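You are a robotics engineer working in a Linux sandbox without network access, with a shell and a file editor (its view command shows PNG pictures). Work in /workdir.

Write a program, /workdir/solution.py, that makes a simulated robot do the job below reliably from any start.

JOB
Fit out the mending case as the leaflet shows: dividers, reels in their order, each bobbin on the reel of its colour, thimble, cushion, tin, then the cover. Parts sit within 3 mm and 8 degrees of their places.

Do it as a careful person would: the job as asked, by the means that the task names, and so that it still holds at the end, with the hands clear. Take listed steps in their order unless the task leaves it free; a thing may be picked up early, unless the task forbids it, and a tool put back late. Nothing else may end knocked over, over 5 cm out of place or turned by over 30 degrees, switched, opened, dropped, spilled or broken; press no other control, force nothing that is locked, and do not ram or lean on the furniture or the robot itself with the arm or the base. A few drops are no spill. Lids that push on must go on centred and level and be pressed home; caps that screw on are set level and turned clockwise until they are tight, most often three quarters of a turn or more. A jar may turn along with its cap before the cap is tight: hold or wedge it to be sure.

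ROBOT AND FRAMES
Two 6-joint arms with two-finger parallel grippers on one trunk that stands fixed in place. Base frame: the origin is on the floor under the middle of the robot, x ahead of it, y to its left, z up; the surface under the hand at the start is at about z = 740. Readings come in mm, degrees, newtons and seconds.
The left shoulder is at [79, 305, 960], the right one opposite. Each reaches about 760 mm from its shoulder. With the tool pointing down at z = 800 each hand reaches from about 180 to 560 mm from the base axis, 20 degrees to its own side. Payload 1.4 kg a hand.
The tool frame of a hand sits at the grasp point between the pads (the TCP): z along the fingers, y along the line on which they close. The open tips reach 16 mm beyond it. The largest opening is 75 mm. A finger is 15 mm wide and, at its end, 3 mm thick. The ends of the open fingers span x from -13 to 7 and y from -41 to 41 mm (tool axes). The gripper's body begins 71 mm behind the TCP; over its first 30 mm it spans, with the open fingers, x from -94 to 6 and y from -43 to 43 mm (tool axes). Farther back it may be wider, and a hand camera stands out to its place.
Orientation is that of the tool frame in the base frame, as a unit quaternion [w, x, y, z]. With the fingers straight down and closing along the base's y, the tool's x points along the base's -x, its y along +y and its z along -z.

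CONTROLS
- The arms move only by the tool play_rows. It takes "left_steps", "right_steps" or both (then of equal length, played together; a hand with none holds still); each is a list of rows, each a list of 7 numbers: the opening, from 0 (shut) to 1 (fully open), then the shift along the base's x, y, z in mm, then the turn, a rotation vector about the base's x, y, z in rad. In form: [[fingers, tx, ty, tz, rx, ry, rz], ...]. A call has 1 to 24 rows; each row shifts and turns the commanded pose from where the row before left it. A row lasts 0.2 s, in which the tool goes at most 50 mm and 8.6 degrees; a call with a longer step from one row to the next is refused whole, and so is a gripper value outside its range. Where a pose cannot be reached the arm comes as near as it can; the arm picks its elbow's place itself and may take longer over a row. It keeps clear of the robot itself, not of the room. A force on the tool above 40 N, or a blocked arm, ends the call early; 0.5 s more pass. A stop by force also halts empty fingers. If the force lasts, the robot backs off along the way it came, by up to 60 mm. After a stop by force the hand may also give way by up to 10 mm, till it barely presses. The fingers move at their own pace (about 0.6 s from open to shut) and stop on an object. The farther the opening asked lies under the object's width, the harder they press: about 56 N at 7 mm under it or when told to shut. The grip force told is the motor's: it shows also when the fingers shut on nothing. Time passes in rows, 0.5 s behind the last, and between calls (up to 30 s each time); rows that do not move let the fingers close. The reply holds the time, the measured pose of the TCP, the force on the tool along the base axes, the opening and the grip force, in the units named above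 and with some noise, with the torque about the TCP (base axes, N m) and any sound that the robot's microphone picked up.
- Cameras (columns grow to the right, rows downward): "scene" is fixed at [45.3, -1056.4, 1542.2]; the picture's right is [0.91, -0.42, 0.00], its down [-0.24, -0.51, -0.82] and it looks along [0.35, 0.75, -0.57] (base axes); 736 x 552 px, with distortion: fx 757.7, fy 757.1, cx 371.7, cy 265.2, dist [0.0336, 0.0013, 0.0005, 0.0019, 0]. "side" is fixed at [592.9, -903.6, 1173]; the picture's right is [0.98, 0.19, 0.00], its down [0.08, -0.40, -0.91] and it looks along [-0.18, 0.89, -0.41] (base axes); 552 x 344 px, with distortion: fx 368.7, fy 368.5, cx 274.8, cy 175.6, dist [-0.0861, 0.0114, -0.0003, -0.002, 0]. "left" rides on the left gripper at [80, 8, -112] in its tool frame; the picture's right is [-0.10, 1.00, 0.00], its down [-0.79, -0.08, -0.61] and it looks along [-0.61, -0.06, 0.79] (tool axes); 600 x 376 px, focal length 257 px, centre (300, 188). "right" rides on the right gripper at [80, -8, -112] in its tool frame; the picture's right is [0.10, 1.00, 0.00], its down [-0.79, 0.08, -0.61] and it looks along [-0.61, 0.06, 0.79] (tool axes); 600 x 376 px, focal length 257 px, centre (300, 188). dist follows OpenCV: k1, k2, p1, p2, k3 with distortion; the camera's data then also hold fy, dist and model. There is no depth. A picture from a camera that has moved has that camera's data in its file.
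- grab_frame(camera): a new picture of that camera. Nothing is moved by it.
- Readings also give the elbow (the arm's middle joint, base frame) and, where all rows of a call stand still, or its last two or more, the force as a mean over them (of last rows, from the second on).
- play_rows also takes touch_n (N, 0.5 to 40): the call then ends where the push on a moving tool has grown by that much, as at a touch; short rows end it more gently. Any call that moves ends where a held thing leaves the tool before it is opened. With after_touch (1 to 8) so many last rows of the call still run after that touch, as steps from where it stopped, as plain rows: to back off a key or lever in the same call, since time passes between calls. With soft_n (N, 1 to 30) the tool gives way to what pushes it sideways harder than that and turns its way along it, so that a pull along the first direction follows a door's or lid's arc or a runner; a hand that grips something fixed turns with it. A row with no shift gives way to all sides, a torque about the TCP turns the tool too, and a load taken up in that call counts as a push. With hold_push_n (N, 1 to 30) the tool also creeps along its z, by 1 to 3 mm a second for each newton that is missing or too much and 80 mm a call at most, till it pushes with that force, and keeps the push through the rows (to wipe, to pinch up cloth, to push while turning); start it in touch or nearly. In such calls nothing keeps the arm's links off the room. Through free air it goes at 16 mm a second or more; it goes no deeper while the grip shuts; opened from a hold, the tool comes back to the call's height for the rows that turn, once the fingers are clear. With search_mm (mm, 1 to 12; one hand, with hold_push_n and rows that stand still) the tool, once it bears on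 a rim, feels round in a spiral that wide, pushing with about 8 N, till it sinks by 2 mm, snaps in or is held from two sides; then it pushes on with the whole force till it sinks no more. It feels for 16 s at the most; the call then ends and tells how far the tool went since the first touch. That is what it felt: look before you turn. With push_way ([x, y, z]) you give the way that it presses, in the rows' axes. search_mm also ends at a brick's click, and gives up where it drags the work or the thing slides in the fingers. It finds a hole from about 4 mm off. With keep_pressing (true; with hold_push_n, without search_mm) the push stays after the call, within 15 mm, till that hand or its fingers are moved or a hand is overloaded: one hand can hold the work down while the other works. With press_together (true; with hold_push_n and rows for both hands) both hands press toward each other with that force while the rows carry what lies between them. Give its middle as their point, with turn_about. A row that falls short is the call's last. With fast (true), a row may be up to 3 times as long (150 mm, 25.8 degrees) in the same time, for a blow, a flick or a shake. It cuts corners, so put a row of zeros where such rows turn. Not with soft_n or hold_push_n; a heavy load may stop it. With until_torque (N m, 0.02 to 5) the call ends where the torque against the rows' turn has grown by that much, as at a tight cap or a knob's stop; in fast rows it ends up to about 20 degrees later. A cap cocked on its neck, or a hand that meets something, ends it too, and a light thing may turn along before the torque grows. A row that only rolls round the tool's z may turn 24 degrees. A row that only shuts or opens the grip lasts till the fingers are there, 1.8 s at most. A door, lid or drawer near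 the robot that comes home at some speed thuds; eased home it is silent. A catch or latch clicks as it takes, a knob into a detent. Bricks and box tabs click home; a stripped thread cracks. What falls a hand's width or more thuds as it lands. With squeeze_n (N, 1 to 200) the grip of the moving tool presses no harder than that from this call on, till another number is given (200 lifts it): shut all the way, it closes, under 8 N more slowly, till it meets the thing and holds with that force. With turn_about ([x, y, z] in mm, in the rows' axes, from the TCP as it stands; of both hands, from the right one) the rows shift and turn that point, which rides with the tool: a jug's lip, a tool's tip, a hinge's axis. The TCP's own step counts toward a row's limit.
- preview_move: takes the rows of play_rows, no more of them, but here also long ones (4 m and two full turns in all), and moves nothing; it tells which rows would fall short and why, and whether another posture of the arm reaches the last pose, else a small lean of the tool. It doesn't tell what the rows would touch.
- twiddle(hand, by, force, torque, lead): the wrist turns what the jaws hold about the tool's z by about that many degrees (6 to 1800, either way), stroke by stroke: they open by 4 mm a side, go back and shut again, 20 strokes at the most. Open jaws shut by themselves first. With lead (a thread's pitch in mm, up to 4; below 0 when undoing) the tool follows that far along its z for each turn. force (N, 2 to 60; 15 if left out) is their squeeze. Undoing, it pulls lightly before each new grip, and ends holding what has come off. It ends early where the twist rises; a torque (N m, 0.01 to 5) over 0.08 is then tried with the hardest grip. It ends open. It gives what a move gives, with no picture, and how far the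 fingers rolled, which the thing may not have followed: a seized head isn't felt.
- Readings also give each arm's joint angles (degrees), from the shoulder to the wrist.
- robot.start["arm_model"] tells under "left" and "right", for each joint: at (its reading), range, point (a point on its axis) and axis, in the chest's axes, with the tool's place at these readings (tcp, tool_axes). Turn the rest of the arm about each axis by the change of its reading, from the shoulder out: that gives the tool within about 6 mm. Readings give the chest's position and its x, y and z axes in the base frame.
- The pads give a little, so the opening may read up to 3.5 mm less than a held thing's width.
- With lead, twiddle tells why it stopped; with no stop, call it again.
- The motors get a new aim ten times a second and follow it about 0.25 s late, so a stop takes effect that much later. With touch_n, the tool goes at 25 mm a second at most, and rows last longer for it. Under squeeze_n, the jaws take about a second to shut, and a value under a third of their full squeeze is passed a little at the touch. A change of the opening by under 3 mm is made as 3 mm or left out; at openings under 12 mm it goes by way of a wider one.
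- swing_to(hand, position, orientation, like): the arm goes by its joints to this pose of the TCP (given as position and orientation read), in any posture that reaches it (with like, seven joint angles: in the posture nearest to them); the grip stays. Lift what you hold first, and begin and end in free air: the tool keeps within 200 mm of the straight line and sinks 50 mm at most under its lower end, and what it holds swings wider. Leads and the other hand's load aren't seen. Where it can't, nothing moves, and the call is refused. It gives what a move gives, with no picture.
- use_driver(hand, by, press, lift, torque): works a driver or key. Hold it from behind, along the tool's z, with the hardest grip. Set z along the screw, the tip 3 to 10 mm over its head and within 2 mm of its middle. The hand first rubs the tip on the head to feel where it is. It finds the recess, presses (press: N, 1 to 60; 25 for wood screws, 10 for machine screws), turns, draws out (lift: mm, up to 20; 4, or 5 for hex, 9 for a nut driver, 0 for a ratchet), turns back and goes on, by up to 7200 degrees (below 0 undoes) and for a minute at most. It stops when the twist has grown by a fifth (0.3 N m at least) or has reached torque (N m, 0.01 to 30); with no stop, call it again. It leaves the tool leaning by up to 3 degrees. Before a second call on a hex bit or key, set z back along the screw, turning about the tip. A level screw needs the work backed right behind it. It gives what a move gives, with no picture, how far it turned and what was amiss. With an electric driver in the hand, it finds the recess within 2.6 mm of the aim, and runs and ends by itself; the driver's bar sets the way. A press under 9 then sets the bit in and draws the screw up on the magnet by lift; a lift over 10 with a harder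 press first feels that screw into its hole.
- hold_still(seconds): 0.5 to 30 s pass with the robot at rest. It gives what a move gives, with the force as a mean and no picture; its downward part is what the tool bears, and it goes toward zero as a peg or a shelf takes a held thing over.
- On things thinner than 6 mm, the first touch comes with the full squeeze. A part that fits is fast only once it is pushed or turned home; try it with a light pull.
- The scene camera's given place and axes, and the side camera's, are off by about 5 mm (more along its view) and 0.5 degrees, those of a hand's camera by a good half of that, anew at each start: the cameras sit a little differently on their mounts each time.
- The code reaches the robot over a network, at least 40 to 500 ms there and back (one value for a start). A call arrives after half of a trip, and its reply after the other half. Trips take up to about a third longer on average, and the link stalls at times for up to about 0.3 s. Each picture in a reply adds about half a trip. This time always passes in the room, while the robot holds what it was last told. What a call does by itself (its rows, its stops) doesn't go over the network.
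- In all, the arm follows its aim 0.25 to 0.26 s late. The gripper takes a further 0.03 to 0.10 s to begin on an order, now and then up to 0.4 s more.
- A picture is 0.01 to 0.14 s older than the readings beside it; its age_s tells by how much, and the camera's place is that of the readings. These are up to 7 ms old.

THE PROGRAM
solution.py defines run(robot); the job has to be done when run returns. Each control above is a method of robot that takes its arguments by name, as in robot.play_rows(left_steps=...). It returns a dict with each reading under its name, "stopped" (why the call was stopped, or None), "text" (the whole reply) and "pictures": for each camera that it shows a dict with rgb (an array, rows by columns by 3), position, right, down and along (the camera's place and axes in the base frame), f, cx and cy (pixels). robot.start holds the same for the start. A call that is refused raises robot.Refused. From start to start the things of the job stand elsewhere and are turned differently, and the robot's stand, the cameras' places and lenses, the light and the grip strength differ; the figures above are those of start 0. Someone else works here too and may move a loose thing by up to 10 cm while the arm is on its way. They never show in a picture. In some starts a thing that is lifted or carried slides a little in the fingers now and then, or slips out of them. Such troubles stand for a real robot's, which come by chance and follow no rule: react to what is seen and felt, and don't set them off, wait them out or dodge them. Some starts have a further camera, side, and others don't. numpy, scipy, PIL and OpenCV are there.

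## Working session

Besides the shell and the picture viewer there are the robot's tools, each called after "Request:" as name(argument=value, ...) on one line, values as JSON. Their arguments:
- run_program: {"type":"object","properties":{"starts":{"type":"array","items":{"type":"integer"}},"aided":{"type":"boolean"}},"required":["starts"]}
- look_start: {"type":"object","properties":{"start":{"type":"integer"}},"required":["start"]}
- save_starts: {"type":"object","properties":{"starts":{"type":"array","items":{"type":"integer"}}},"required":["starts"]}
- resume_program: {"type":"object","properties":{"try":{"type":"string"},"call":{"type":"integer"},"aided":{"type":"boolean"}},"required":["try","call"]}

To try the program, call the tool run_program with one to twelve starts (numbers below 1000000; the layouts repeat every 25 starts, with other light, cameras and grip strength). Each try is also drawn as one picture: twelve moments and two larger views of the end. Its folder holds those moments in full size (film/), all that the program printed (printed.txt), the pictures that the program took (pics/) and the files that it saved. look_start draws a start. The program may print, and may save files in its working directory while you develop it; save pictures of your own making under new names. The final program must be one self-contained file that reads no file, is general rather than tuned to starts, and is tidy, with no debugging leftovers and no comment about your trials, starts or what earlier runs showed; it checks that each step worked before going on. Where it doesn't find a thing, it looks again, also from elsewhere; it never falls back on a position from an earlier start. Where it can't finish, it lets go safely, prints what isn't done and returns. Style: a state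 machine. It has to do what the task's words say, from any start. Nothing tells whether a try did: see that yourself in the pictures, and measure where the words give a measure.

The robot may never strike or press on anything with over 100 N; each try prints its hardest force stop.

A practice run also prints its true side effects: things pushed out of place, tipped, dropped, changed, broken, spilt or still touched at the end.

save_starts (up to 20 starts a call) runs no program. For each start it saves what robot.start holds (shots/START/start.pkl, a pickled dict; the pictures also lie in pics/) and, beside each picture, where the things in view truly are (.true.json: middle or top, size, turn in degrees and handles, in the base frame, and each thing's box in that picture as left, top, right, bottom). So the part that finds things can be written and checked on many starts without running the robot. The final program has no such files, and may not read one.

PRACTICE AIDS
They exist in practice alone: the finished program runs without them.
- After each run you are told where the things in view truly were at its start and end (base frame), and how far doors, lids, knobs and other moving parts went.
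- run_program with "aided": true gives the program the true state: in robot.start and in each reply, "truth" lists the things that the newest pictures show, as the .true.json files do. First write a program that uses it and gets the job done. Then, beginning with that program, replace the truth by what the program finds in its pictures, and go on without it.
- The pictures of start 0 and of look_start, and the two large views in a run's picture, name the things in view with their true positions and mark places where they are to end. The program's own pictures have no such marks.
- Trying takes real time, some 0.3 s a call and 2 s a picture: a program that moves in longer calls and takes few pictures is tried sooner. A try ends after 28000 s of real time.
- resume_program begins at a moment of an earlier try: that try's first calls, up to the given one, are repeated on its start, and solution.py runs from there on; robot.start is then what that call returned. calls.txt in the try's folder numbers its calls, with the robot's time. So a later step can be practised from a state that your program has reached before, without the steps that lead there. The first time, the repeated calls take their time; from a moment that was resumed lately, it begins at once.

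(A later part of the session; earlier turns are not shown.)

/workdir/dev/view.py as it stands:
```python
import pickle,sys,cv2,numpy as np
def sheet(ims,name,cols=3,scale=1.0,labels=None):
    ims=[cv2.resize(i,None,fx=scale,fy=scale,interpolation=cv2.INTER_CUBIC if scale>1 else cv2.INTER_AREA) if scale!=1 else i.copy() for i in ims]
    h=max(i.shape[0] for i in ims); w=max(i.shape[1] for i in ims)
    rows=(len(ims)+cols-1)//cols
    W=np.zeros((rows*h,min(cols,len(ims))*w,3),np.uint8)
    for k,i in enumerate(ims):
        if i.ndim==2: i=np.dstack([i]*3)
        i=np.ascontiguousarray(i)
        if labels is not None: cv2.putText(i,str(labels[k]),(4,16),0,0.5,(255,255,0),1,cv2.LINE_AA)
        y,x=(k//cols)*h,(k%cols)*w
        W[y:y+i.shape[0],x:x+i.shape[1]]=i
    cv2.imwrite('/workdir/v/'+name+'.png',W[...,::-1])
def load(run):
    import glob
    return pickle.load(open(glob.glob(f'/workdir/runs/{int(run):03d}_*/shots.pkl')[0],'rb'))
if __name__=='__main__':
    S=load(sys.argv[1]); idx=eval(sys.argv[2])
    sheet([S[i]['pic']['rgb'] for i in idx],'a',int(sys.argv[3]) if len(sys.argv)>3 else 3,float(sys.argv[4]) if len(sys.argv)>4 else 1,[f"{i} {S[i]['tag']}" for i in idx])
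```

```bash
cd /workdir/dev; cat src/47_things.py src/50_arm.py
```

```text
# ---------------------------------------------------------------- finding and following things

NEAR, WIDE = (6, 3, 2), (16, 10, 6, 3, 2)
PINCH = np.array([1.0, 0.0, 12.0])


def pinches(places, tilts, lowest):
    """Tool poses that pinch at the places (x, y, z, yaw), with the fingertips no lower than that."""
    x, y, z, yaw, tilt = np.array([(*place, tilt) for place in places for tilt in tilts]).T
    z = np.maximum(z, lowest + 4 * np.cos(np.radians(tilt)) + 5 * np.abs(np.sin(np.radians(tilt))))
    grips = pointing_down(np.c_[x, y, z], yaw, tilt) @ pose(-PINCH)
    return grips[clearance(grips, BODY_POINTS, [Solid.box(*around_middle(500, 500), (-99, 0))]) > 3]


class Thing:
    """Something on the table or in a holder: the rack, the case or a hand.

    Its pose is None for as long as its place isn't known.
    """

    model, solids = None, ()
    spread, least_support, least_count = (0.3, 0.3, 3, 6, 6, 1), 0.6, 30

    def __init__(self, name):
        self.name, self.holder, self.local = name, None, None

    @property
    def pose(self):
        if self.holder is None:
            return self.local
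        return None if self.holder.pose is None else self.holder.pose @ self.local

    def put(self, frame, holder=None):
        self.holder, self.local = holder, frame if holder is None else inv(holder.pose) @ frame

    def shape(self):
        return [] if self.pose is None else placed(self.solids, self.pose)

    def fit(self, picture, guess, others, reaches, spread=None):
        return Fit([picture], self.model, guess, spread or self.spread, reaches, others)

    def sound(self, fit, picture, others):
        """Whether the fit is good enough to be believed."""
        return fit.support > self.least_support and fit.count > self.least_count

    def follow(self, picture, others):
        """Measure it anew where it was, if it is still there."""
        guess = self.pose if self.holder else levelled(self.pose)
        for reaches in (NEAR, WIDE):
            fit = self.fit(picture, guess, others, reaches)
            if self.sound(fit, picture, others):
                self.put(fit.pose, self.holder)
                return fit
        return None

    def find(self, pictures, others):
        """Look for it all over the pictures."""
        fits = []
        for guess in self.guesses(pictures, others):
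            corners = apply(guess, np.concatenate([solid.corners for solid in self.solids]))
            views = sorted(pictures, key=lambda picture: norm(picture.eye - guess[:3, 3])
                           / (picture.pick(picture.open_view(others), corners).mean() + 0.01) ** 2)
            for picture in views[:3]:
                fit = self.fit(picture, guess, others, WIDE)
                if self.sound(fit, picture, others):
                    fits.append(fit)
        if fits:
            self.put(max(fits, key=lambda fit: fit.count * fit.support ** 4).pose)
        return bool(fits)


class Case(Thing):
    model = CASE
    solids = [Solid.box(*around_middle(131, 75), (0, FLOOR)),
              *(Solid.box((-126, 126), (side * 64, side * 70), (0, RIM)) for side in (-1, 1)),
              *(Solid.box((side * 120, side * 126), (-70, 70), (0, RIM)) for side in (-1, 1)),
              *(Solid.round(3, (0, SPINDLE_TOP), (x, 33)) for x in SPINDLES),
              Solid.round(11, (0, 20), (-90, -33)), Solid.round(6.5, (0, 34), (-90, -33)),
              Solid.round(24.7, (0, 15), (-30, -33)), Solid.round(21.2, (0, 15), (30, -33))]
    spread, least_support, least_count = (1, 1, 3, 6, 6, 3), 0.68, 50
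    half_size, width, opening, release, squeeze = (131, 75), 6.0, 24.0, 20.0, 200
    grips = pinches([*itertools.product(SPINDLES, (-67, 67), [0], (0, 180)),
                     *itertools.product((-123, 123), (-33, 33), [0], (-90, 90))],
                    (-15, 0, 15, 30, 45), 18)

    def guesses(self, pictures, others):
        return either_way(find_rectangles(top_view(pictures, wood_map, 16, others), 133, 78))

    def fit_roughly(self, picture, guess=None):
        """Its fit in a picture whose pose may be some degrees off, or None."""
        guess = self.pose if guess is None else guess
        fit = self.fit(picture, guess, (), (20, 12, 8, 4, 2), (3, 3, 4, 15, 15, 10))
        return fit if self.sound(fit, picture, ()) else None


class Rack(Thing):
    solids = [Solid.box((-101, 101), (-141, 21), (0, RACK_PLATE + 6))]
    least_support, least_count = 0.55, 50

    def __init__(self, name, dividers):
        super().__init__(name)
        self.dividers = dividers
        for k, part in enumerate(dividers):
            part.holder, part.local = self, pose((0, -k * RACK_PITCH, RACK_PLATE))

    @property
    def model(self):
        model = RACK
        for part in self.dividers:
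            model = model.joined(part.model, part.local) if part.holder is self else model
        return model

    def guesses(self, pictures, others):
        middles = find_rectangles(top_view(pictures, wood_map, 8, others), 102, 82)
        return [middle @ pose(60 * EY) for middle in either_way(middles)]


class Leaflet(Thing):
    solids = [Solid([(x, y, z) for x, z in ((-3, 0), (149, 268), (230, 0)) for y in (-218, 218)])]

    def find(self, pictures, others):
        view = top_view(pictures, paper_map, 0, others) * (GRID[..., 0] > 500)
        strips = find_rectangles(view, 9, 213, 1, np.arange(-15, 15.1, 1.5), open_behind=True)
        if strips:
            self.put(strips[0] @ pose(-9 * EX))
        return bool(strips)


class Part(Thing):
    """A thing that goes into the case.

    seat is its place there, and entry how far over that it begins to engage. turns are the ways
    round that it may be taken; contacts are the points that must line up; offsets (x, y, yaw) are
    tried one after the other when it catches; press is how far it is pushed beyond its seat.
    """

    turns = standing(0, 0, np.array([0, 180]), 0)
    squeeze, press, steepest_seating = 200, 1.5, 31
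    offsets = ((0, 0, 0), (0, 0, 0), (1.5, 0, 0), (-1.5, 0, 0), (0, 1.5, 0), (0, -1.5, 0))

    def __init__(self, name, seat, entry):
        super().__init__(name)
        self.seat, self.entry = seat, entry

    @property
    def opening(self):
        return self.width + 20

    @property
    def release(self):
        """The opening that lets go of it, which the compartments limit."""
        return min(self.width + 10, 47)

    def fit_in_hand(self, picture, guess, others):
        """Its pose as the hand's camera sees it; the guess, if it doesn't show well."""
        fit = self.fit(picture, guess, others, (8, 4, 2), self.spread_in_hand)
        return fit.pose if fit.support > 0.4 else guess

    def stages(self):
        """The heights over its seat at which its way down is checked."""
        return [self.entry - 8, -self.press] if self.entry > 10 else [-self.press]

    def sits(self, picture, others):
        """Whether the picture shows it in its seat."""
        fit = self.fit(picture, self.pose, others, NEAR, (1.5, 1.5, self.spread[2], 1.5, 1.5, 1.5))
        off = to_twist(inv(self.pose) @ fit.pose)
        return self.sound(fit, picture, others) and norm(off[3:]) < 2.8 and norm(off[:3]) < 5


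class Divider(Part):
    width, press, least_count = 4.0, 6.0, 12
    spread, spread_in_hand = (0.3, 0.3, 3, 5, 5, 1), (0.3, 1, 1, 3, 2, 1)

    def __init__(self, name, model, half_length, held_at, seat):
        super().__init__(name, seat, RIM - FLOOR)
        self.model = model
        self.solids = [Solid.box(*around_middle(half_length, 2), (0, DIVIDER_HEIGHT))]
        self.contacts = np.outer((-half_length, half_length), EX)
        self.grips = pinches([(held_at, 0, 0, 0)], range(-15, 31, 5), 9)


class Cover(Part):
    model = COVER
    solids = [Solid.box(*around_middle(130, 74.5), (0, COVER_HEIGHT)),
              Solid.round(13, (COVER_HEIGHT, KNOB_TOP))]
    least_support, least_count = 0.25, 8
    half_size, width, press, steepest_seating = (130, 74.5), 26.0, 10.0, 46
    spread_in_hand = (0.5, 0.5, 2, 0.7, 0.7, 0.7)
    contacts = np.array(list(itertools.product((-128, 128), (-72, 72), [0])))
    grips = pinches([(0, 0, 76, yaw) for yaw in range(0, 180, 10)], range(10, 71, 5), 0)
    offsets = ((0, 0, 0), (0, 0, 1), (0, 0, -1), (0, 0, 0), (2.5, 0, 0), (-2.5, 0, 0),
               (0, 2.5, 0), (0, -2.5, 0), (0, 0, 2), (0, 0, -2))

    def contrast(self, pictures, frames, others):
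        """How much greener the pictures are inside its outline than outside, for each frame."""
        contrast = np.zeros(len(frames))
        for picture in pictures:
            tint = np.where(picture.open_view(others), picture.tint(1.5), np.nan)
            for k, frame in enumerate(frames):
                edges = COVER.edges_seen_from(apply(inv(frame), picture.eye))
                inner, outer = (picture.pick(tint, apply(frame, edges[:, 0] + way * edges[:, 2]))
                                for way in (7, -7))
                contrast[k] += np.nansum((inner - outer) * (np.abs(inner - outer) < 0.11))
        return contrast

    def find(self, pictures, others):
        knobs = top_view(pictures, knob_map, KNOB_TOP - 8, others)
        frames = [standing(*GRID[cell][:2], yaw)
                  for cell in peaks(knobs - 0.01, 4, 30) for yaw in range(0, 180, 2)]
        contrast = self.contrast(pictures, frames, others)
        if contrast.max(initial=0) > 1.2 * len(pictures) ** 0.6:
            self.put(frames[np.argmax(contrast)])
        return self.pose is not None

    def fit(self, picture, guess, others, reaches, spread=None):
        spread = spread or self.spread
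        knob = Fit([picture.tinted(0.7, 6, 1.5)], KNOB, guess, (0.01, 0.01, 0.01, *spread[3:]),
                   reaches, others, 0.05)
        if knob.support > 0.35:
            guess, spread = knob.pose, (*spread[:3], 0.7, 0.7, 0.3)
        return Fit([picture.tinted(1.3, 15, 12)], COVER, guess, spread,
                   np.maximum(reaches, 3), others, 0.03)

    def sound(self, fit, picture, others):
        return (super().sound(fit, picture, others)
                and self.contrast([picture], [fit.pose], others)[0] > 0.3)


class RoundPart(Part):
    """A part that stands on a round foot; looks are the colours of its top and up its side."""

    spread, least_support, least_count = (0.2, 0.2, 0.01, 6, 6, 0.7), 0.5, 8
    spread_in_hand, squeeze = (0.3, 1, 0.01, 2, 1, 1), 25
    turns = standing(0, 0, np.arange(0, 360, 15), 0)
    contacts = np.zeros((1, 3))

    def __init__(self, name, kind, top_colour, side_colours, place):
        super().__init__(name, pose(place), kind.entry)
        self.model, radius, height = kind.model, kind.radius, kind.height
        self.half_size, self.width = (radius, radius), 2 * radius
        self.solids = [Solid.round(radius + 0.3, (0, height))]
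        self.grips = pinches([(0, 0, kind.held_at, 0)], (*range(5, 51, 5), 53, 54.5, 57), 2.5)
        self.looks = [(top_colour, True, 0.55 * radius, (height,), range(0, 360, 60)),
                      (top_colour, False, radius + 5, (height,), range(100, 261, 40)),
                      (top_colour, False, radius + 6, (0,), range(-80, 81, 40)),
                      *((colour, True, 0.95 * radius, z, (-35, 0, 35)) for colour, z in side_colours)]

    def likeness(self, picture, places, others):
        """How well its colours are met at each of the places, and how well these are seen."""
        toward = unit((picture.eye - places) * (1, 1, 0))
        open_view = picture.open_view(others)
        slant = norm((picture.eye - places)[:, :2], axis=1) / (picture.eye[2] - places[:, 2])
        score, seen = 1.0, np.clip(slant / 0.1 - 1.5, 0, 1)
        for colour, wanted, radius, heights, angles in self.looks:
            points = np.array([places + radius * toward @ turn(EZ, angle) + z * EZ
                               for z in heights for angle in angles])
            shown = picture.pick(open_view, points)
            met = shown & (picture.pick(picture.colours[colour], points) == wanted)
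            score, seen = score * met.sum(0) / np.maximum(shown.sum(0), 1), seen * shown.mean(0)
        return score, seen

    def guesses(self, pictures, others):
        total = np.zeros((2, *GRID.shape[:2]))
        for picture in pictures:
            near = norm(GRID - picture.eye, axis=2) < 480
            near[near] = picture.pick(picture.open_view(others), GRID[near])
            score, seen = self.likeness(picture, GRID[near], others)
            total[:, near] += score * seen, seen
        return [pose(GRID[cell]) for cell in peaks(total[0] / (total[1] + 0.4) - 0.2, 2, 20)]

    def sound(self, fit, picture, others):
        score, seen = self.likeness(picture, fit.pose[None, :3, 3], others)
        return super().sound(fit, picture, others) and (score[0] > 0.3 or seen[0] < 0.2)


def parts_by_the_leaflet():
    """The parts in the order in which they go in, each with its place in the case."""
    kind = collections.namedtuple("Kind", "model radius height held_at entry")
    reel, bobbin = kind(REEL, 14.3, 38, 22, 54), kind(BOBBIN, 10.3, 12, 6, 16)
    threads = [*zip(("red", "blue", "green", "black"), SPINDLES)]
    return [
        Divider("long divider", LONG_DIVIDER, 119.7, 0, pose(FLOOR * EZ)),
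        *(Divider(f"short divider {k}", SHORT_DIVIDER, 63.7, -33, standing(x, 0, 90, FLOOR))
          for k, x in enumerate((-60, 0, 60), 1)),
        *(RoundPart(f"{colour} reel", reel, "white", [(colour, (8, 16, 24))], (x, 33, FLOOR))
          for colour, x in threads),
        *(RoundPart(f"{colour} bobbin", bobbin, colour, [(colour, (5,))], (x, 33, FLOOR + 38))
          for colour, x in threads),
        RoundPart("thimble", kind(THIMBLE, 9, 23, 12, 14), "shiny", [("steel", (4, 10))],
                  (-90, -33, 20)),
        RoundPart("cushion", kind(CUSHION, 20.5, 36, 17, 7), "pink", [("wood", (5, 11))],
                  (-30, -33, FLOOR)),
        RoundPart("tin", kind(TIN, 17, 46, 28, 7), "shiny", [("yellow", (3, 6, 31.5))],
                  (30, -33, FLOOR)),
        Cover("cover", pose(FLOOR * EZ), RIM - FLOOR)]
# ---------------------------------------------------------------- the arms

ROWS_PER_CALL, ROW_SHIFT, ROW_TURN = 24, 46.0, 8.0


class Setback(Exception):
    """A step did not go as planned."""


class Link:
    """The robot, with its newest readings."""

    def __init__(self, robot):
        self.robot, self.readings = robot, robot.start

    def call(self, control, **arguments):
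        try:
            self.readings = getattr(self.robot, control)(**arguments)
        except self.robot.Refused as refusal:
            raise Setback(f"{control} was refused: {refusal}") from refusal
        return self.readings


class Arm:
    """An arm with its gripper and camera. Poses are true ones unless they are called readings."""

    def __init__(self, link, side):
        self.link, self.side = link, side
        self.sign = 1 if side == "left" else -1
        self.kinematics = Kinematics(self.sign)
        self.opening, self.load, self.grey = FULL_OPENING, None, None
        self.rest = pointing_down((250, 450 * self.sign, 950), 35 * self.sign)
        view = link.readings["pictures"][side]
        axes = Rotation.from_matrix(np.transpose([view["right"], view["down"], view["along"]]))
        self.mount = inv(self.reading) @ pose(view["position"], axes.as_matrix())

    def sensed(self, name):
        return np.array(self.link.readings[f"{self.side}_{name}"], float)

    @property
    def reading(self):
        w, x, y, z = self.sensed("orientation")
        return pose(self.sensed("position"), Rotation.from_quat([x, y, z, w]).as_matrix())

    @property
    def pose(self):
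        return self.kinematics.truth_for(self.reading)

    @property
    def width(self):
        return float(self.sensed("width"))

    def reach_to(self, points):
        return norm((points - self.kinematics.shoulder)[..., :2], axis=-1)

    def snap(self):
        self.link.call("hold_still", seconds=0.5)
        return self.link.robot.grab_frame(camera=self.side)["pictures"][self.side]

    def find_fingers(self):
        """Set the camera's place on the hand by where it sees the open fingers."""
        view = self.snap()
        picture = Picture(view, self.mount, np.median(view["rgb"][60:150], (0, 1)), [])
        fit = Fit([picture], finger_outline(), np.eye(4), (0.2, 0.2, 0.2, 3, 3, 3), (10, 6, 3, 2))
        if fit.support > 0.6:
            self.mount = inv(fit.pose) @ self.mount
        return fit.support > 0.6

    def look(self):
        view = self.snap()
        tool, (joints, _) = self.pose, self.kinematics.inverse(self.reading)
        if self.grey is None:
            self.grey = table_grey(Picture(view, tool @ self.mount, 1.0, []))
        hand = placed(hand_solids(self.width), tool)
        return Picture(view, tool @ self.mount, self.grey, hand, joints)

    def play(self, steps, **options):
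        """Play steps, each a turn in degrees and a shift."""
        rows = [[self.opening / FULL_OPENING, *step[3:].tolist(), *np.radians(step[:3]).tolist()]
                for step in np.atleast_2d(steps)]
        for first in range(0, len(rows), ROWS_PER_CALL):
            options[f"{self.side}_steps"] = rows[first:first + ROWS_PER_CALL]
            stopped = self.link.call("play_rows", **options)["stopped"]
            if stopped:
                raise Setback(f"the {self.side} hand was stopped: {stopped}")

    def follow(self, readings):
        readings = np.concatenate([[self.reading], readings])
        self.play(difference(readings[:-1], readings[1:]))

    def glide(self, target, step=30.0):
        """Go straight to the target, in steps no longer than that."""
        way = difference(self.pose, target)
        count = int(max(norm(way[3:]) / step, norm(way[:3]) / ROW_TURN * 1.1)) + 1
        self.follow(self.kinematics.reading_for(straight(self.pose, target, count)))

    def settle(self, target, shift, twist, tries=3):
        """Make up for the joints' friction until the tool is that near the target."""
        for _ in range(tries):
            off = difference(self.pose, target)
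            if norm(off[3:]) > shift or norm(off[:3]) > twist:
                self.glide(target, 10)

    def set_jaws(self, opening, **options):
        self.opening = float(np.clip(opening, 0, FULL_OPENING))
        self.play(np.zeros(6), **options)

    def room(self, tools, obstacles):
        """How much room the hand and its load have at each of these poses."""
        points = [hand_points(max(self.opening, self.width))]
        if self.load:
            points += [apply(self.load.local, solid.surface(10)) for solid in self.load.solids]
        return clearance(tools, np.concatenate(points), obstacles)

    def raised(self, tool, rise):
        """The pose so much higher, and nearer to the shoulder where the reach demands it."""
        inward = unit((self.kinematics.shoulder - tool[:3, 3]) * (1, 1, 0))
        poses = shifted(tool, rise * EZ + np.outer(np.arange(0, rise + 1, 5), inward))
        return poses[np.argmax(np.minimum(self.kinematics.slack(poses), 0))]

    def arc(self, start, end):
        """The readings on the way from one pose to another with every joint turning evenly."""
        ends = self.kinematics.reading_for(np.array([start, end]))
        (first, last), _ = self.kinematics.inverse(ends)
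        for count in itertools.count(1):
            path = self.kinematics.forward(np.linspace(first, last, count + 1))
            steps = difference(path[:-1], path[1:])
            if (norm(steps[:, 3:], axis=1).max() < ROW_SHIFT
                    and norm(steps[:, :3], axis=1).max() < ROW_TURN):
                return path[1:]

    def route(self, target, obstacles):
        """The readings on the lowest way to the target that keeps clear of the obstacles."""
        start = self.pose
        needed = min(22, *(self.room([start, target], obstacles) - 1.5))
        middle = pointing_down((330, 230 * self.sign, 940), 0, 10)
        rises = sorted(itertools.product(range(0, 151, 30), repeat=2), key=sum)
        for by_way_of, (first, last) in itertools.product(([], [middle]), rises):
            stops = [self.raised(start, first), *by_way_of, self.raised(target, last)]
            legs = [self.arc(*pair) for pair in itertools.pairwise(stops)]
            if first:
                legs.insert(0, self.kinematics.reading_for(straight(start, stops[0], first // 30)))
            if last:
                legs.append(self.kinematics.reading_for(straight(stops[-1], target, last // 30)))
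            path = np.concatenate(legs)
            tools = np.concatenate([[start], self.kinematics.truth_for(path)])
            if all(self.room(straight(a, b, 3), obstacles).min() >= needed
                   for a, b in itertools.pairwise(tools)):
                return path
        raise Setback(f"the {self.side} hand has no free way")

    def travel(self, target, obstacles):
        self.follow(self.route(target, obstacles))

    def viewpoint(self, point, obstacles, swivel=0.0, tilt=0.0, distance=260.0):
        """The pose nearest to the wished one that shows the point above the fingertips."""
        wishes = np.array(list(itertools.product(range(-30, 31, 15), range(-10, 46, 5),
                                                 range(0, 301, 20))))
        wishes = wishes[np.argsort(np.abs(wishes - (0, tilt, 0)) @ (0.7, 1, 0.3), kind="stable")]
        yaws = bearing(point - self.kinematics.shoulder) + swivel + wishes[:, 0]
        ahead = self.mount[:3, 3] + np.outer(distance + wishes[:, 2], turn(EY, -15) @ EZ)
        tools = pointing_down(point, yaws, wishes[:, 1]) @ pose(-ahead)
        for tool in tools[self.kinematics.slack(tools) > 6]:
            if self.room(tool, obstacles)[0] > 20:
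                return tool
        raise Setback(f"the {self.side} hand has nowhere to look from")
```

```bash
cd /workdir/dev; cat src/60_bench.py
```

```text
# ---------------------------------------------------------------- the bench, and plans on it

ROBOT = [Solid.box((-200, 168), (-435, 435), (785, 852)),
         *(Solid.round(55, (850, 1000), (60, y)) for y in (-300, 300))]
TABLE_TOP = Solid.box((150, 1100), (-800, 800), (TABLE - 100, TABLE))
UNSEEN_THINGS = Solid.box((150, 1100), (-800, 800), (TABLE - 100, TABLE + 90))
UNSEEN_LEAFLET = Solid.box((0, 400), (-700, 700), (0, 400)).at(pose((575, 0, TABLE), turn(EY, 30)))
HOVER = 25.0

# A part's way from its pose with a grip to a target: a seat in the case's frame, or a free spot.
Move = collections.namedtuple("Move", "cost arm part source grip target seating")
# The case's way over the table, with the hand on one of its walls.
Pull = collections.namedtuple("Pull", "cost arm grip path")


def strain(arm, points):
    """How far the points lie outside of where the arm works with its fingers nearly upright."""
    reach = arm.reach_to(points)
    return np.maximum(reach - 525, 0) + 3 * np.maximum(260 - reach, 0)


def gaps(frames, half_size, points):
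    """How far each of the points lies outside a rectangle at each of the frames."""
    local = (points[:, :2] - frames[..., None, :2, 3]) @ frames[..., :2, :2]
    return norm(np.maximum(np.abs(local) - half_size, 0), axis=-1)


def outline(thing):
    """Points that are spread over a thing's footprint."""
    corners = np.concatenate([solid.corners for solid in thing.shape()])[:, :2]
    flat = Solid([(*corner, z) for corner in corners for z in (0, 1)])
    return flat.surface(14)[:, :2]


class Bench:
    """What is known of the things, and the plans that follow from it."""

    def __init__(self, arms):
        self.arms, self.parts = arms, parts_by_the_leaflet()
        self.case, self.leaflet = Case("case"), Leaflet("leaflet")
        self.rack = Rack("rack", [part for part in self.parts if isinstance(part, Divider)])
        self.cover = self.parts[-1]
        self.things = [self.case, self.leaflet, self.rack, *self.parts]
        self.area = None

    def left_to_do(self):
        return [part for part in self.parts if part.holder is not self.case]

    def missing(self):
        """The things whose place isn't known, those first that are easiest to tell apart."""
        things = [thing for thing in self.things if thing.local is None]
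        return sorted(things, key=lambda thing: (
            thing is self.cover, -thing.width if isinstance(thing, RoundPart) else -np.inf))

    def on_table(self):
        return [thing for thing in self.things if thing.holder is None]

    def mark_area(self):
        """All that lies between the things is table."""
        self.area = ConvexHull(np.concatenate([outline(thing) for thing in self.on_table()]))

    def within_area(self, frames, half_size):
        corners = np.array(list(itertools.product(*around_middle(*half_size), [0], [1])))
        points = (frames @ corners.T)[:, :2]
        return (self.area.equations[:, :2] @ points + self.area.equations[:, 2:] < 0).all((1, 2))

    def shapes(self, *but):
        return [solid for thing in self.things if thing not in but for solid in thing.shape()]

    def screens(self, thing):
        """The solids that may hide the thing from a camera."""
        held = [part for part in self.parts if part.holder is thing is self.rack]
        return self.shapes(thing, self.cover, *held)

    def obstacles(self, arm):
        unseen = [UNSEEN_THINGS] if self.missing() else []
        if self.leaflet.pose is None:
            unseen.append(UNSEEN_LEAFLET)
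        return [*ROBOT, TABLE_TOP, *unseen, *self.shapes(arm.load)]

    def effort(self, arm, tools, rise, opening, solids):
        """What it costs the arm to come down to each of these poses; infinite where it can't."""
        slack = np.minimum(*map(arm.kinematics.slack, (tools, shifted(tools, rise * EZ))))
        cost, able = np.full(slack.shape, np.inf), slack > 1
        if able.any():
            room = clearance(tools[able], hand_points(opening), ROBOT + solids, 9.0)
            roll = arm.kinematics.inverse(tools[able])[0][:, 5]
            cost[able] = np.where(room > 1.2, 5 * (9 - room) + np.maximum(20 - slack[able], 0) ** 2 / 8
                                  + 0.1 * np.abs(roll), np.inf)
        return cost

    def plan_move(self, part, source, spot=None, case=None):
        """The best move of a part to a free spot, or else to its seat in a case at that pose."""
        seating, case = spot is None, self.case.pose if case is None else case
        target = part.seat if seating else spot
        there = self.shapes(part)
        if seating:
            there = [solid for thing in self.things if self.case in (thing, thing.holder)
                     for solid in placed(thing.shape(), case @ inv(self.case.pose))]
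        moves = []
        for arm in self.arms:
            if arm.load is part:
                grips, take = inv(part.local)[None], np.zeros((1, 1))
            elif arm.load or part.holder in self.arms:
                continue
            else:
                grips = part.grips[(tilt_of(part.grips) < part.steepest_seating) | (not seating)]
                take = self.effort(arm, source @ part.turns[:, None] @ grips, HOVER, part.opening,
                                   self.shapes(part) + placed(part.solids, source))
                grips, take = grips[np.isfinite(take).any(0)], take[:, np.isfinite(take).any(0)]
            if len(grips):
                places = (case if seating else np.eye(4)) @ target @ part.turns[:, None] @ grips
                leave = self.effort(arm, places, HOVER + seating * part.entry, part.release, there)
                total = take.min(0) + leave.min(0) + 0.5 * np.abs(tilt_of(grips) - 14)
                k = np.argmin(total)
                moves.append(Move(total[k], arm, part, source @ part.turns[np.argmin(take[:, k])],
                                  grips[k], target @ part.turns[np.argmin(leave[:, k])], seating))
        return min((move for move in moves if np.isfinite(move.cost)), key=lambda move: move.cost,
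                   default=None)

    def plan_stopover(self, part, case_path):
        """A move to a free spot off the case's path, from which the part can reach its seat."""
        yaws = range(0, 180, 15) if part is self.cover else [0]
        x, y, yaw = np.array([*itertools.product(range(240, 760, 20), range(-560, 561, 20), yaws)]).T
        spots = pose(np.c_[x, y, np.full(len(x), TABLE)], turn(EZ, yaw))
        spots = spots[self.within_area(spots, part.half_size)]
        taken = [outline(thing) for thing in self.on_table() if thing is not part]
        sweep = np.c_[outline(self.case), np.full(len(outline(self.case)), TABLE)]
        taken += [apply(frame @ inv(self.case.pose), sweep)[:, :2] for frame in case_path[::-3]]
        room = np.min([gaps(spots, part.half_size, points).min(1) for points in taken], 0)
        spots, room = spots[room > 18], room[room > 18]
        places, source = spots[:, :3, 3], part.pose[:3, 3]
        seat = (case_path[-1] @ part.seat)[:3, 3]
        cost = (np.min([strain(arm, places) + strain(arm, seat) for arm in self.arms], 0)
                + np.min([strain(arm, places) + strain(arm, source) for arm in self.arms], 0)
                + 0.25 * norm(places - source, axis=1) + 1.5 * np.maximum(50 - room, 0))
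        halfway = None
        for _ in range(min(30, len(spots))):
            k = np.argmin(cost)
            move = self.plan_move(part, part.pose, spots[k])
            if move and self.plan_move(part, spots[k], case=case_path[-1]):
                return move
            if move and not halfway and norm(places[k] - source) > 50:
                halfway = move
            cost += 60 * (norm(places - places[k], axis=1) < 45)
            cost[k] = np.inf
        if not halfway:
            raise Setback(f"there is no spot to put the {part.name} on")
        return halfway

    def in_the_way(self, paths, things):
        """For each path of the case, whether it comes too near each of the things."""
        ways = []
        for thing in things:
            gap = gaps(paths, self.case.half_size, outline(thing)).min(-1)
            ways.append(gap.min(-1) < np.minimum(20, gap[..., 0] - 2))
        return np.reshape(ways, (len(things), *paths.shape[:-3]))

    def loose_parts(self):
        return [thing for thing in self.on_table() if isinstance(thing, RoundPart)]

    def plan_station(self):
        """Where the case is best fitted out: within easy reach, and with little to be moved."""
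        start = levelled(self.case.pose)
        x, y, yaw = np.array([(*start[:2, 3], 0), *itertools.product(
            range(340, 541, 20), range(-140, 161, 20), range(-60, 61, 15))]).T
        stations = pose(np.c_[x, y, np.full(len(x), TABLE)], turn(EZ, yaw + yaw_of(start)))
        paths = np.array([[start, *straight(start, station, 8)] for station in stations])
        loose = self.loose_parts()
        fixed = [thing for thing in self.on_table() if thing not in (self.case, *loose)]
        cost = (120 + 0.3 * norm(stations[:, :3, 3] - start[:3, 3], axis=1) + 1.5 * np.abs(yaw)
                + 45 * self.in_the_way(paths, loose).sum(0))
        cost[self.in_the_way(paths, fixed).any(0) | ~self.within_area(stations, (105, 50))] = np.inf
        cost[0] = 0
        for part in self.left_to_do():
            seats = (stations @ part.seat)[:, :3, 3]
            strains = [strain(arm, seats) for arm in self.arms]
            nearer = np.argmin([arm.reach_to(part.pose[:3, 3]) for arm in self.arms])
            cost += np.minimum(strains[nearer], strains[1 - nearer] + 45)
            cost[np.min(strains, 0) > 70] = np.inf
        dividers = [part for part in self.left_to_do() if isinstance(part, Divider)]
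        for k in np.argsort(cost)[:np.isfinite(cost).sum()]:
            trials = stations[k] @ pose(np.array([(0, 0, 0)] if k == 0 else 12 * ring_directions(4)))
            if all(self.plan_move(part, part.pose, case=trial)
                   for part in dividers[::-1] for trial in trials):
                if k == 0:
                    return None
                count = int(norm(difference(start, stations[k]) * (2, 2, 2, 1, 1, 1)) / 12) + 1
                return np.array([start, *straight(start, stations[k], count)])
        raise Setback("there is no place for the case within reach")

    def plan_pull(self, path):
        """The grip on a wall that takes the case farthest along the path with the least twist."""
        case, pulls = self.case, []
        contents = [part for part in self.parts if part.holder is case]
        way = unit(apply(inv(path[0]), path[-1, :3, 3]))
        lever = np.abs(np.cross(case.grips[:, :3, 3], way)[:, 2])
        for arm in self.arms:
            if arm.load:
                continue
            first = self.effort(arm, path[0] @ case.grips, HOVER, case.opening, self.shapes())
            for k in np.flatnonzero(np.isfinite(first)):
                along = self.effort(arm, path @ case.grips[k], 0, case.opening,
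                                    self.shapes(case, *contents))
                count = np.argmax(np.r_[np.isinf(along), True])
                if count > min(2, len(path) - 1):
                    cost = (first[k] + along[:count].max() + 0.4 * lever[k]
                            + 0.3 * abs(tilt_of(case.grips[k]) - 14)
                            + (count < len(path)) * (40 + 8 * (len(path) - count)))
                    pulls.append(Pull(cost, arm, case.grips[k], path[:count]))
        if not pulls:
            raise Setback("no hand can take hold of the case")
        return min(pulls, key=lambda pull: pull.cost)
```

```bash
cd /workdir/dev; cat src/70_job.py; cat lib.py rec.py pics.py t30.py
```

```text
# ---------------------------------------------------------------- the job

State = enum.Enum("State", "CALIBRATE SEARCH PLAN PULL_CASE PICK SET_DOWN SEAT CHECK RECOVER "
                           "FINISH DONE")

# Views as (swivel, tilt, distance), and the points of the table to look at as (x, y, tilt).
CALIBRATION_VIEWS = ((0, 5, 260), (55, 0, 260), (25, 25, 280), (-25, 25, 280), (-55, 0, 260),
                     (0, 30, 380))
TABLE_POINTS = ((660, 100, 15), (660, 290, 15), (660, 480, 15), (480, 480, 5), (480, 290, 5),
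                (480, 100, 5), (300, 100, 0), (300, 290, 0), (300, 480, 0))
SETBACKS_PER_PART = 8


class Job:
    """The state machine. Each state is the method of its name, which returns the next state."""

    def __init__(self, robot):
        self.link = Link(robot)
        self.arms = [Arm(self.link, "right"), Arm(self.link, "left")]
        self.bench = Bench(self.arms)
        self.case = self.bench.case
        self.calibrated, self.station, self.move, self.pull = False, None, None, None
        self.last_seen, self.confirmed = {}, set()
        self.setbacks = collections.Counter()

    def run(self):
        state = State.CALIBRATE
        while state is not State.DONE:
            state = self.step(state)

    def step(self, state):
        try:
            return getattr(self, state.name.lower())()
        except Setback as setback:
            print(f"{state.name}: {setback}")
            stage = len(self.bench.left_to_do())
            self.setbacks[stage] += 1
            if self.setbacks[stage] > SETBACKS_PER_PART + 2:
                return self.report()
            giving_up = self.setbacks[stage] > SETBACKS_PER_PART
            return State.FINISH if giving_up else State.RECOVER

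    # ---- states

    def calibrate(self):
        """Learn each arm's errors from several views of the case."""
        calibration, landmark = Calibration(self.arms), None
        for arm in self.arms:
            if not arm.find_fingers():
                self.look_at(arm, (400, 250 * arm.sign), 0, 0, 340)
                arm.find_fingers()
        for arm in self.arms:
            self.glimpse_case(arm)
            views = 0
            for view in CALIBRATION_VIEWS:
                picture = self.look_at(arm, self.case.pose[:2, 3], *view)
                before, fit = self.case.pose, self.case.fit_roughly(picture)
                if not fit:
                    self.glimpse_case(arm)
                    continue
                if landmark is None or views and norm(difference(before, fit.pose)[3:5]) > 25:
                    landmark = calibration.new_landmark(fit.pose)
                calibration.add(landmark, arm, picture, fit)
                calibration.solve()
                self.case.put(standing(*calibration.landmarks[landmark]))
                views += 1
            if views < 4:
                raise Setback(f"the {arm.side} hand saw too little of the case")
        self.calibrated = True
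        return State.SEARCH

    def search(self):
        """Find what is missing: first where it was last seen, then all over the table."""
        bench = self.bench
        for pictures in self.ways_to_look():
            for thing in bench.missing():
                if thing.find(pictures, bench.screens(thing)):
                    was = self.last_seen.pop(thing, None)
                    if was is not None and norm(was - thing.pose[:2, 3]) < 8:
                        self.confirmed.add(thing)
            if not bench.missing():
                if bench.area is None:
                    bench.mark_area()
                return State.PLAN
        raise Setback("not found: " + ", ".join(thing.name for thing in bench.missing()))

    def plan(self):
        bench = self.bench
        if not self.calibrated:
            return State.CALIBRATE
        if bench.missing():
            return State.SEARCH
        if not bench.left_to_do():
            return State.FINISH
        if self.station is None or norm(difference(self.station, self.case.pose)) > 12:
            path = bench.plan_station()
            if path is not None:
                loose = bench.loose_parts()
                for part in itertools.compress(loose, bench.in_the_way(path, loose)):
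                    self.move = bench.plan_stopover(part, path)
                    return State.PICK
                self.pull = bench.plan_pull(path)
                return State.PULL_CASE
            self.station = self.case.pose
        part = next((arm.load for arm in self.arms if arm.load), bench.left_to_do()[0])
        due = part is bench.left_to_do()[0]
        self.move = bench.plan_move(part, part.pose) if due else None
        if not self.move and isinstance(part, Divider):
            self.station = None
            raise Setback(f"the {part.name} can't be brought to its place")
        self.move = self.move or bench.plan_stopover(part, self.case.pose[None])
        return State.PICK

    def pull_case(self):
        """Slide the case over the table by one of its walls."""
        _, arm, grip, path = self.pull
        self.take_hold(arm, self.case, grip)
        for stop in np.array_split(path[1:], len(path) // 6 + 1):
            arm.glide(stop[-1] @ grip, 10)
            self.case.put(arm.pose @ inv(grip))
            self.measure(self.case, arm.look())
            if norm(difference(stop[-1], self.case.pose) * (2, 2, 2, 1, 1, 1)) > 22:
                break
        self.let_go(arm, self.case)
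        self.measure(self.case, arm.look())
        return State.PLAN

    def pick(self):
        _, arm, part, source, grip, _, seating = self.move
        if arm.load is not part:
            part.put(source, part.holder)
            self.take_hold(arm, part, grip)
            slide = to_twist(inv(arm.pose) @ part.pose @ grip) * (0, 1, 0, 1, 0, 1)
            part.put(arm.pose @ from_twist(slide) @ inv(grip), arm)
            arm.load = part
            arm.glide(arm.raised(arm.pose, 12), 6)
            arm.glide(arm.raised(arm.pose, 25), 13)
            self.measure_load(arm, arm.look())
        return State.SEAT if seating else State.SET_DOWN

    def set_down(self):
        _, arm, part, _, _, spot, _ = self.move
        self.go(arm, arm.raised(spot @ inv(part.local), 30))
        self.measure_load(arm, arm.look())
        arm.glide(shifted(spot, 8 * EZ) @ inv(part.local), 12)
        arm.glide(shifted(spot, -1.5 * EZ) @ inv(part.local), 4)
        part.put(levelled(part.pose))
        self.let_go(arm, part)
        self.measure(part, arm.look())
        return State.PLAN

    def seat(self):
        """Lower the part into its place, watching it and the case in the same pictures."""
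        _, arm, part, _, _, seat, _ = self.move
        self.go(arm, self.over_seat(seat, part.entry + HOVER))
        self.sight(seat)
        for offset in part.offsets:
            aim = seat @ standing(*offset, 0)
            self.line_up(aim)
            if all(self.lower(aim, height) for height in part.stages()):
                arm.glide(shifted(arm.pose, part.press / 2 * EZ))
                part.put(self.case.pose @ seat, self.case)
                self.let_go(arm, part)
                return State.CHECK
            arm.glide(shifted(arm.pose, (part.entry + 8 - self.sight(seat)[2, 3]) * EZ), 8)
        raise Setback(f"the {part.name} does not go in")

    def check(self):
        """See that the part sits where it should, now that the hand has let go."""
        _, arm, part, _, _, seat, _ = self.move
        for view in (None, (0, 15, 200), (40, 15, 200), (-40, 15, 200)):
            picture = self.look_at(arm, part.pose[:2, 3], *view) if view else arm.look()
            self.measure(self.case, picture)
            if part.sits(picture, self.bench.screens(part)):
                print(f"in place: {part.name}")
                return State.PLAN
        self.lose(part)
        raise Setback(f"the {part.name} is not in its place")

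    def recover(self):
        """Take stock of what the hands hold, and bring them up into free air."""
        for arm in self.arms:
            if arm.load and not self.grips(arm, arm.load):
                self.lose(arm.load)
                arm.load = None
            if not arm.load and arm.opening == 0:
                arm.set_jaws(max(arm.width + 10, 20))
            rise = TABLE + 125 - arm.pose[2, 3]
            if rise > 5:
                arm.glide(arm.raised(arm.pose, rise), 15)
        return State.PLAN

    def finish(self):
        """Put down what is still held, and take the hands away."""
        for arm in self.arms:
            if arm.load:
                self.move = self.bench.plan_stopover(arm.load, self.case.pose[None])
                self.set_down()
        for arm in self.arms:
            arm.travel(arm.rest, self.bench.obstacles(arm))
        return self.report()

    def report(self):
        names = [part.name for part in self.bench.left_to_do()]
        print("not done: " + ", ".join(names) if names else "the case is fitted out")
        return State.DONE

    # ---- looking

    def go(self, arm, target):
        """Move an arm, once the other one is out of the way."""
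        for other in self.arms:
            if other is not arm and norm(difference(other.pose, other.rest)[3:]) > 40:
                other.travel(other.rest, self.bench.obstacles(other))
        arm.travel(target, self.bench.obstacles(arm))

    def look_at(self, arm, place, swivel, tilt, distance):
        point, obstacles = np.array([*place, TABLE]), self.bench.obstacles(arm)
        self.go(arm, arm.viewpoint(point, obstacles, swivel, tilt, distance))
        return arm.look()

    def glimpse_case(self, arm):
        """Find the case roughly, with an arm whose errors aren't known yet."""
        for place in ((540, 40), (680, 40), (400, 40), (540, 240 * arm.sign)):
            picture = self.look_at(arm, place, 0, 10, 340)
            fits = [self.case.fit_roughly(picture, guess)
                    for guess in self.case.guesses([picture], ())]
            if any(fits):
                best = max(filter(None, fits), key=lambda fit: fit.count * fit.support ** 4)
                self.case.put(levelled(best.pose))
                return
        raise Setback("the case is not in sight")

    def ways_to_look(self):
        """Ever wider sets of pictures to search in."""
        for place in list(self.last_seen.values()):
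            arm = min(self.arms, key=lambda arm: arm.reach_to(np.r_[place, 0]) + 150 * bool(arm.load))
            yield [self.look_at(arm, place, swivel, 15, 280) for swivel in (-25, 25)]
        for swivel, back in ((0, 0), (30, 60), (-30, -60)):
            yield [self.look_at(arm, (x - back, y * arm.sign), swivel, tilt, 280)
                   for arm in self.arms[::-1] for x, y, tilt in TABLE_POINTS]

    def lose(self, thing):
        self.last_seen[thing] = thing.pose[:2, 3]
        thing.put(None)

    def measure(self, thing, picture):
        """Measure a thing anew; one that was just confirmed from elsewhere needn't show well."""
        if not thing.follow(picture, self.bench.screens(thing)) and thing not in self.confirmed:
            self.lose(self.bench.rack if thing.holder is self.bench.rack else thing)
            raise Setback(f"the {thing.name} is not where it was")

    def measure_load(self, arm, picture):
        part = arm.load
        if not self.grips(arm, part):
            raise Setback(f"the {part.name} has slipped out")
        part.put(part.fit_in_hand(picture, part.pose, self.bench.screens(part)), arm)

    # ---- handling

    @staticmethod
    def grips(arm, thing):
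        return thing.width - min(4.5, 0.6 * thing.width) < arm.width < thing.width + 2.5

    def take_hold(self, arm, thing, grip):
        arm.set_jaws(thing.opening)
        self.go(arm, arm.raised(thing.pose @ grip, 70))
        for rise in (HOVER, 0):
            before = thing.pose
            self.measure(thing, arm.look())
            if norm(difference(before, thing.pose)[3:]) > 15:
                raise Setback(f"the {thing.name} has been moved")
            arm.glide(arm.raised(thing.pose @ grip, rise), 15)
        arm.settle(thing.pose @ grip, 1.5, 0.6, 2)
        self.confirmed.discard(thing)
        arm.set_jaws(0, squeeze_n=thing.squeeze)
        if not self.grips(arm, thing):
            raise Setback(f"the fingers missed the {thing.name}")

    def let_go(self, arm, thing):
        arm.set_jaws(thing.release)
        arm.load = None
        arm.glide(arm.raised(arm.pose, 15), 8)
        arm.glide(arm.raised(arm.pose, 50), 25)

    def over_seat(self, aim, height):
        """The tool's pose that holds the part at that height over an aim in the case."""
        return self.case.pose @ shifted(aim, height * EZ) @ inv(self.move.part.local)

    def sight(self, aim):
        """The held part's pose as seen from an aim in the case."""
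        arm, part = self.move.arm, self.move.part
        picture = arm.look()
        self.measure(self.case, picture)
        if part is not self.bench.cover:
            self.measure_load(arm, picture)
        return inv(self.case.pose @ aim) @ part.pose

    def line_up(self, aim):
        """Bring the part just over its entry, as nearly in line as the joints' friction allows."""
        arm, part = self.move.arm, self.move.part
        for allowed in (1.0, 1.2, 1.4, 1.6):
            arm.glide(self.over_seat(aim, part.entry + 5), 10)
            off = apply(self.sight(aim), part.contacts) - part.contacts
            if norm(off[:, :2], axis=1).max() < allowed:
                return

    def lower(self, aim, height):
        """Lower the part to that height over its seat; False if it catches on the way."""
        arm, part = self.move.arm, self.move.part
        arm.glide(self.over_seat(aim, height), 4)
        return self.sight(aim)[2, 3] < max(height + 3.5, 2)


def run(robot):
    Job(robot).run()
import glob as _g,os as _o
for _f in sorted(_g.glob('/workdir/dev/src/*.py')): exec(compile(open(_f).read(),_f,'exec'))
import pickle
from view import sheet,load
np.set_printoptions(precision=2,suppress=True,linewidth=200)
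def campose(p):
    R=np.array([p['right'],p['down'],p['along']]).T
    return pose(p['position'],Rotation.from_matrix(R).as_matrix())
def overlay(pic,items,scale=2,box=None,gain=110):
    """items: (model,frame,colour[,others])"""
    if box is None: box=(0,0,*pic.size)
    x0,y0,x1,y1=[int(v) for v in box]; x0=max(x0,0); y0=max(y0,0)
    img=cv2.resize(np.clip(pic.rgb[y0:y1,x0:x1]*gain,0,255).astype(np.uint8),None,fx=scale,fy=scale,interpolation=cv2.INTER_CUBIC)
    for model,frame,col,*o in items:
        if isinstance(model,np.ndarray): P=apply(frame,model)
        else:
            e=model.edges_seen_from(apply(inv(frame),pic.eye)); P=apply(frame,e[:,0]); P=P[pic.shows(P,*o)]
        for u in (pic.project(P)-[x0,y0]+.5)*scale-.5:
            if np.abs(u).max()<1e4: cv2.circle(img,(int(u[0]*16),int(u[1]*16)),14,col,-1,cv2.LINE_AA,4)
    return img
def around(pic,point,r=45):
    u=pic.project(np.array(point,float)); u=np.clip(u,r,pic.size-r); return (*(u-r),*(u+r))
def param_fit(builder,G,keys,obs,reaches=(4,3,2,2,1.5),faint=.05,prior=.02):
    """obs: list of [pictures, pose, spread]; edges index must be stable under parameter changes"""
    G=dict(G); G0=dict(G)
    for reach in reaches:
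        m=builder(G); data=[]
        for o in obs:
            o.append(o[1]) if len(o)==3 else None
            o[1]=Fit(o[0],m,o[1],o[2],(reach,),faint=faint).pose
            d=[]
            for p in o[0]:
                eye=apply(inv(o[1]),p.eye); e=m.edges_seen_from(eye); e=e[p.shows(apply(o[1],e[:,0]))]
                if not len(e): continue
                u,n,s,_=find_edges(p,e,o[1],reach); k=s>faint/2
                dP=[]
                for key in keys:
                    g=dict(G); g[key]+=.01; m2=builder(g); m2.solids=[]; e2=m2.edges_seen_from(eye)
                    j=np.argmin(norm(e[:,None,0]-e2[None,:,0],axis=2)+norm(e[:,None,2]-e2[None,:,2],axis=2),1); x=(e2[j,0]-e[:,0])/.01; x[norm(x,axis=1)>5]=0; dP.append(x[k])
                d.append((p,e[k,0],u[k],n[k],np.minimum(1,s[k]/3/faint),np.array(dP)))
            data.append(d)
        def f(v):
            r=[(np.array([G[k]-G0[k] for k in keys])+v[:len(keys)])*prior]
            for i,(o,d) in enumerate(zip(obs,data)):
                T=o[1]@from_twist(v[len(keys)+6*i:][:6]); r.append(.3*to_twist(inv(o[3])@T)/o[2])
                for p,P,u,n,w,dP in d: r.append(((p.project(apply(T,P+np.tensordot(v[:len(keys)],dP,1)))-u)*n).sum(1)*w)
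            return np.concatenate(r)
        s=least_squares(f,np.zeros(len(keys)+6*len(obs)),loss='cauchy',f_scale=max(.4,reach/5),x_scale='jac',max_nfev=12)
        for k,x in zip(keys,s.x): G[k]+=x
        for i,o in enumerate(obs): o[1]=o[1]@from_twist(s.x[len(keys)+6*i:][:6])
    print('median',np.median(np.abs(s.fun)).round(3),{k:round(float(G[k]),2) for k in keys})
    return G
"""dev recorder / replayer"""
import pickle,os,glob,time,cv2,numpy as np
class Recorder:
    def __init__(s,robot,first=0):
        s._r=robot; s.start=robot.start; s.Refused=robot.Refused; s.n=first; s._f=open('calls.pkl','wb'); s._put('start',{},robot.start); s.truth=robot.start.get('truth')
    def _put(s,name,kw,r):
        r=dict(r)
        if r.get('pictures'): r['pictures']={c:{**p,'rgb':cv2.imencode('.png',np.asarray(p['rgb']),[cv2.IMWRITE_PNG_COMPRESSION,1])[1]} for c,p in r['pictures'].items()}
        pickle.dump((s.n,name,kw,r),s._f); s._f.flush()
    def __getattr__(s,name):
        if name.startswith('_'): raise AttributeError(name)
        def f(**kw):
            s.n+=1
            try: r=getattr(s._r,name)(**kw)
            except s.Refused as e: s._put(name,kw,{'refused':str(e)}); raise
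            s._put(name,kw,r)
            if r.get('truth'): s.truth=r['truth']
            return r
        return f
def rundir(run): return glob.glob(f'/workdir/runs/{int(run):03d}_*')[0] if str(run).isdigit() else '/workdir/runs/'+run
def calls(run):
    out=[]
    with open(rundir(run)+'/calls.pkl','rb') as f:
        while True:
            try: out.append(pickle.load(f))
            except (EOFError,pickle.UnpicklingError): return out
def decode(r):
    r=dict(r)
    if r.get('pictures'): r['pictures']={c:{**p,'rgb':cv2.imdecode(p['rgb'],1)} for c,p in r['pictures'].items()}
    return r
class End(BaseException): pass
class Replay:
    class Refused(Exception): pass
    def __init__(s,run,stop=10**9,after=None):
        s.c=calls(run); s.i=0 if after is None else after-s.c[0][0]; s.start=decode(s.c[s.i][3]); s.n=s.c[s.i][0]; s.stop=stop; s.truth=s.start.get('truth')
    def __getattr__(s,name):
        if name.startswith('_'): raise AttributeError(name)
        def f(**kw):
            s.i+=1
            if s.i>=len(s.c) or s.c[s.i][0]>s.stop: raise End('end')
            s.n,nm,k,r=s.c[s.i]
            if nm!=name: raise End(f'diverged at {s.n}: wanted {name}, logged {nm}')
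            if 'refused' in r: raise s.Refused(r['refused'])
            if r.get('truth'): s.truth=r['truth']
            return decode(r)
        return f
import sys,cv2
from view import sheet
from rec import *
want=eval(sys.argv[2]); box=eval(sys.argv[5]) if len(sys.argv)>5 else (0,0,600,290)
C=[c for c in calls(sys.argv[1]) if c[0] in want and c[3].get('pictures') and c[1]!='start']
sheet([list(decode(c[3])['pictures'].values())[0]['rgb'][box[1]:box[3],box[0]:box[2]] for c in C],'a',int(sys.argv[3]) if len(sys.argv)>3 else 3,float(sys.argv[4]) if len(sys.argv)>4 else 1,[c[0] for c in C])
"""planner dry run on the 25 layouts"""
from lib import *
from lay2 import truth
import time,sys
COV={0:(670,280,66,745,-149,-4.5),1:(720,352,141,772,-143,-4.5),6:(720,400,100,715,12,0),8:(725,405,128,823,-18,-3),11:(728,277,151,766,-127,4.5),13:(656,424,0,718,90,0),17:(800,283,71,841,-177,0)}
class R: Refused=Exception
def make(s):
    R.start=pickle.load(open(f'/workdir/shots/{s}/start.pkl','rb')); link=Link(R); arms=[Arm(link,'right'),Arm(link,'left')]; b=Bench(arms); T=truth(s)
    nm={'mending case':'case','long divider':'rack','pin cushion':'cushion','button tin':'tin'}
    for t in T:
        n=nm.get(t['name'],t['name'].replace('cotton ',''))
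        for th in b.things:
            if th.name==n: th.put(standing(*t['centre'][:2],t['yaw']))
    if s in COV: c=COV[s]
    else:
        r=b.rack.pose[:2,3]; c=(r[0]+215,r[1]+20,100,max(max(t['centre'][0] for t in T)+75,b.case.pose[0,3]+170),-50,0)
    b.cover.put(standing(*c[:3])); b.leaflet.put(standing(*c[3:])); b.mark_area(); return b
def draw(b,img,col):
    for th in b.on_table():
        h=cv2.convexHull(((np.array([700,900])-outline(th)[:,::-1])/4*16).astype(np.int32)); cv2.polylines(img,[h],True,col,1,cv2.LINE_AA,4)
if __name__=='__main__':
  ims=[]
  for s in eval(sys.argv[1]):
    b=make(s); t=time.time(); out=[]; img=np.zeros((180,340,3),np.uint8); draw(b,img,(255,255,255)); shown=False
    try:
      for it in range(40):
        if not b.left_to_do(): break
        path=None if shown else b.plan_station()
        if path is not None:
            L=b.loose_parts(); ob=[p for p,w in zip(L,b.in_the_way(path,L)) if w]
            if ob: m=b.plan_stopover(ob[0],path); m.part.put(m.target); out.append(f'clear {m.part.name} {m.arm.side[0]}{tilt_of(m.grip):.0f}')
            else: p=b.plan_pull(path); d=difference(p.path[0],p.path[-1]); b.case.put(p.path[-1]); out.append(f'PULL {p.arm.side[0]} {p.grip[:2,3].round()} t{tilt_of(p.grip):.0f} {d[2:5].round()} -> {b.case.pose[:2,3].round()} {len(p.path)}/{len(path)}')
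            continue
        if not shown: draw(b,img,(0,255,0)); shown=True
        part=b.left_to_do()[0]; m=b.plan_move(part,part.pose) or b.plan_stopover(part,b.case.pose[None])
        if m.seating: part.put(b.case.pose@m.target,b.case)
        else: part.put(m.target)
        if part is b.cover and not m.seating: draw(b,img,(255,0,0))
        out.append(f"{'' if m.seating else '~'}{part.name[:1]}{part.name.split()[-1][:2]}:{m.arm.side[0]}{tilt_of(m.grip):.0f}/{m.cost:.0f}")
    except Setback as e: out.append('SETBACK '+str(e))
    print(s,round(time.time()-t),' '.join(out),flush=True); ims.append(img)
  sheet(ims,'a',5,1,eval(sys.argv[1]))
```

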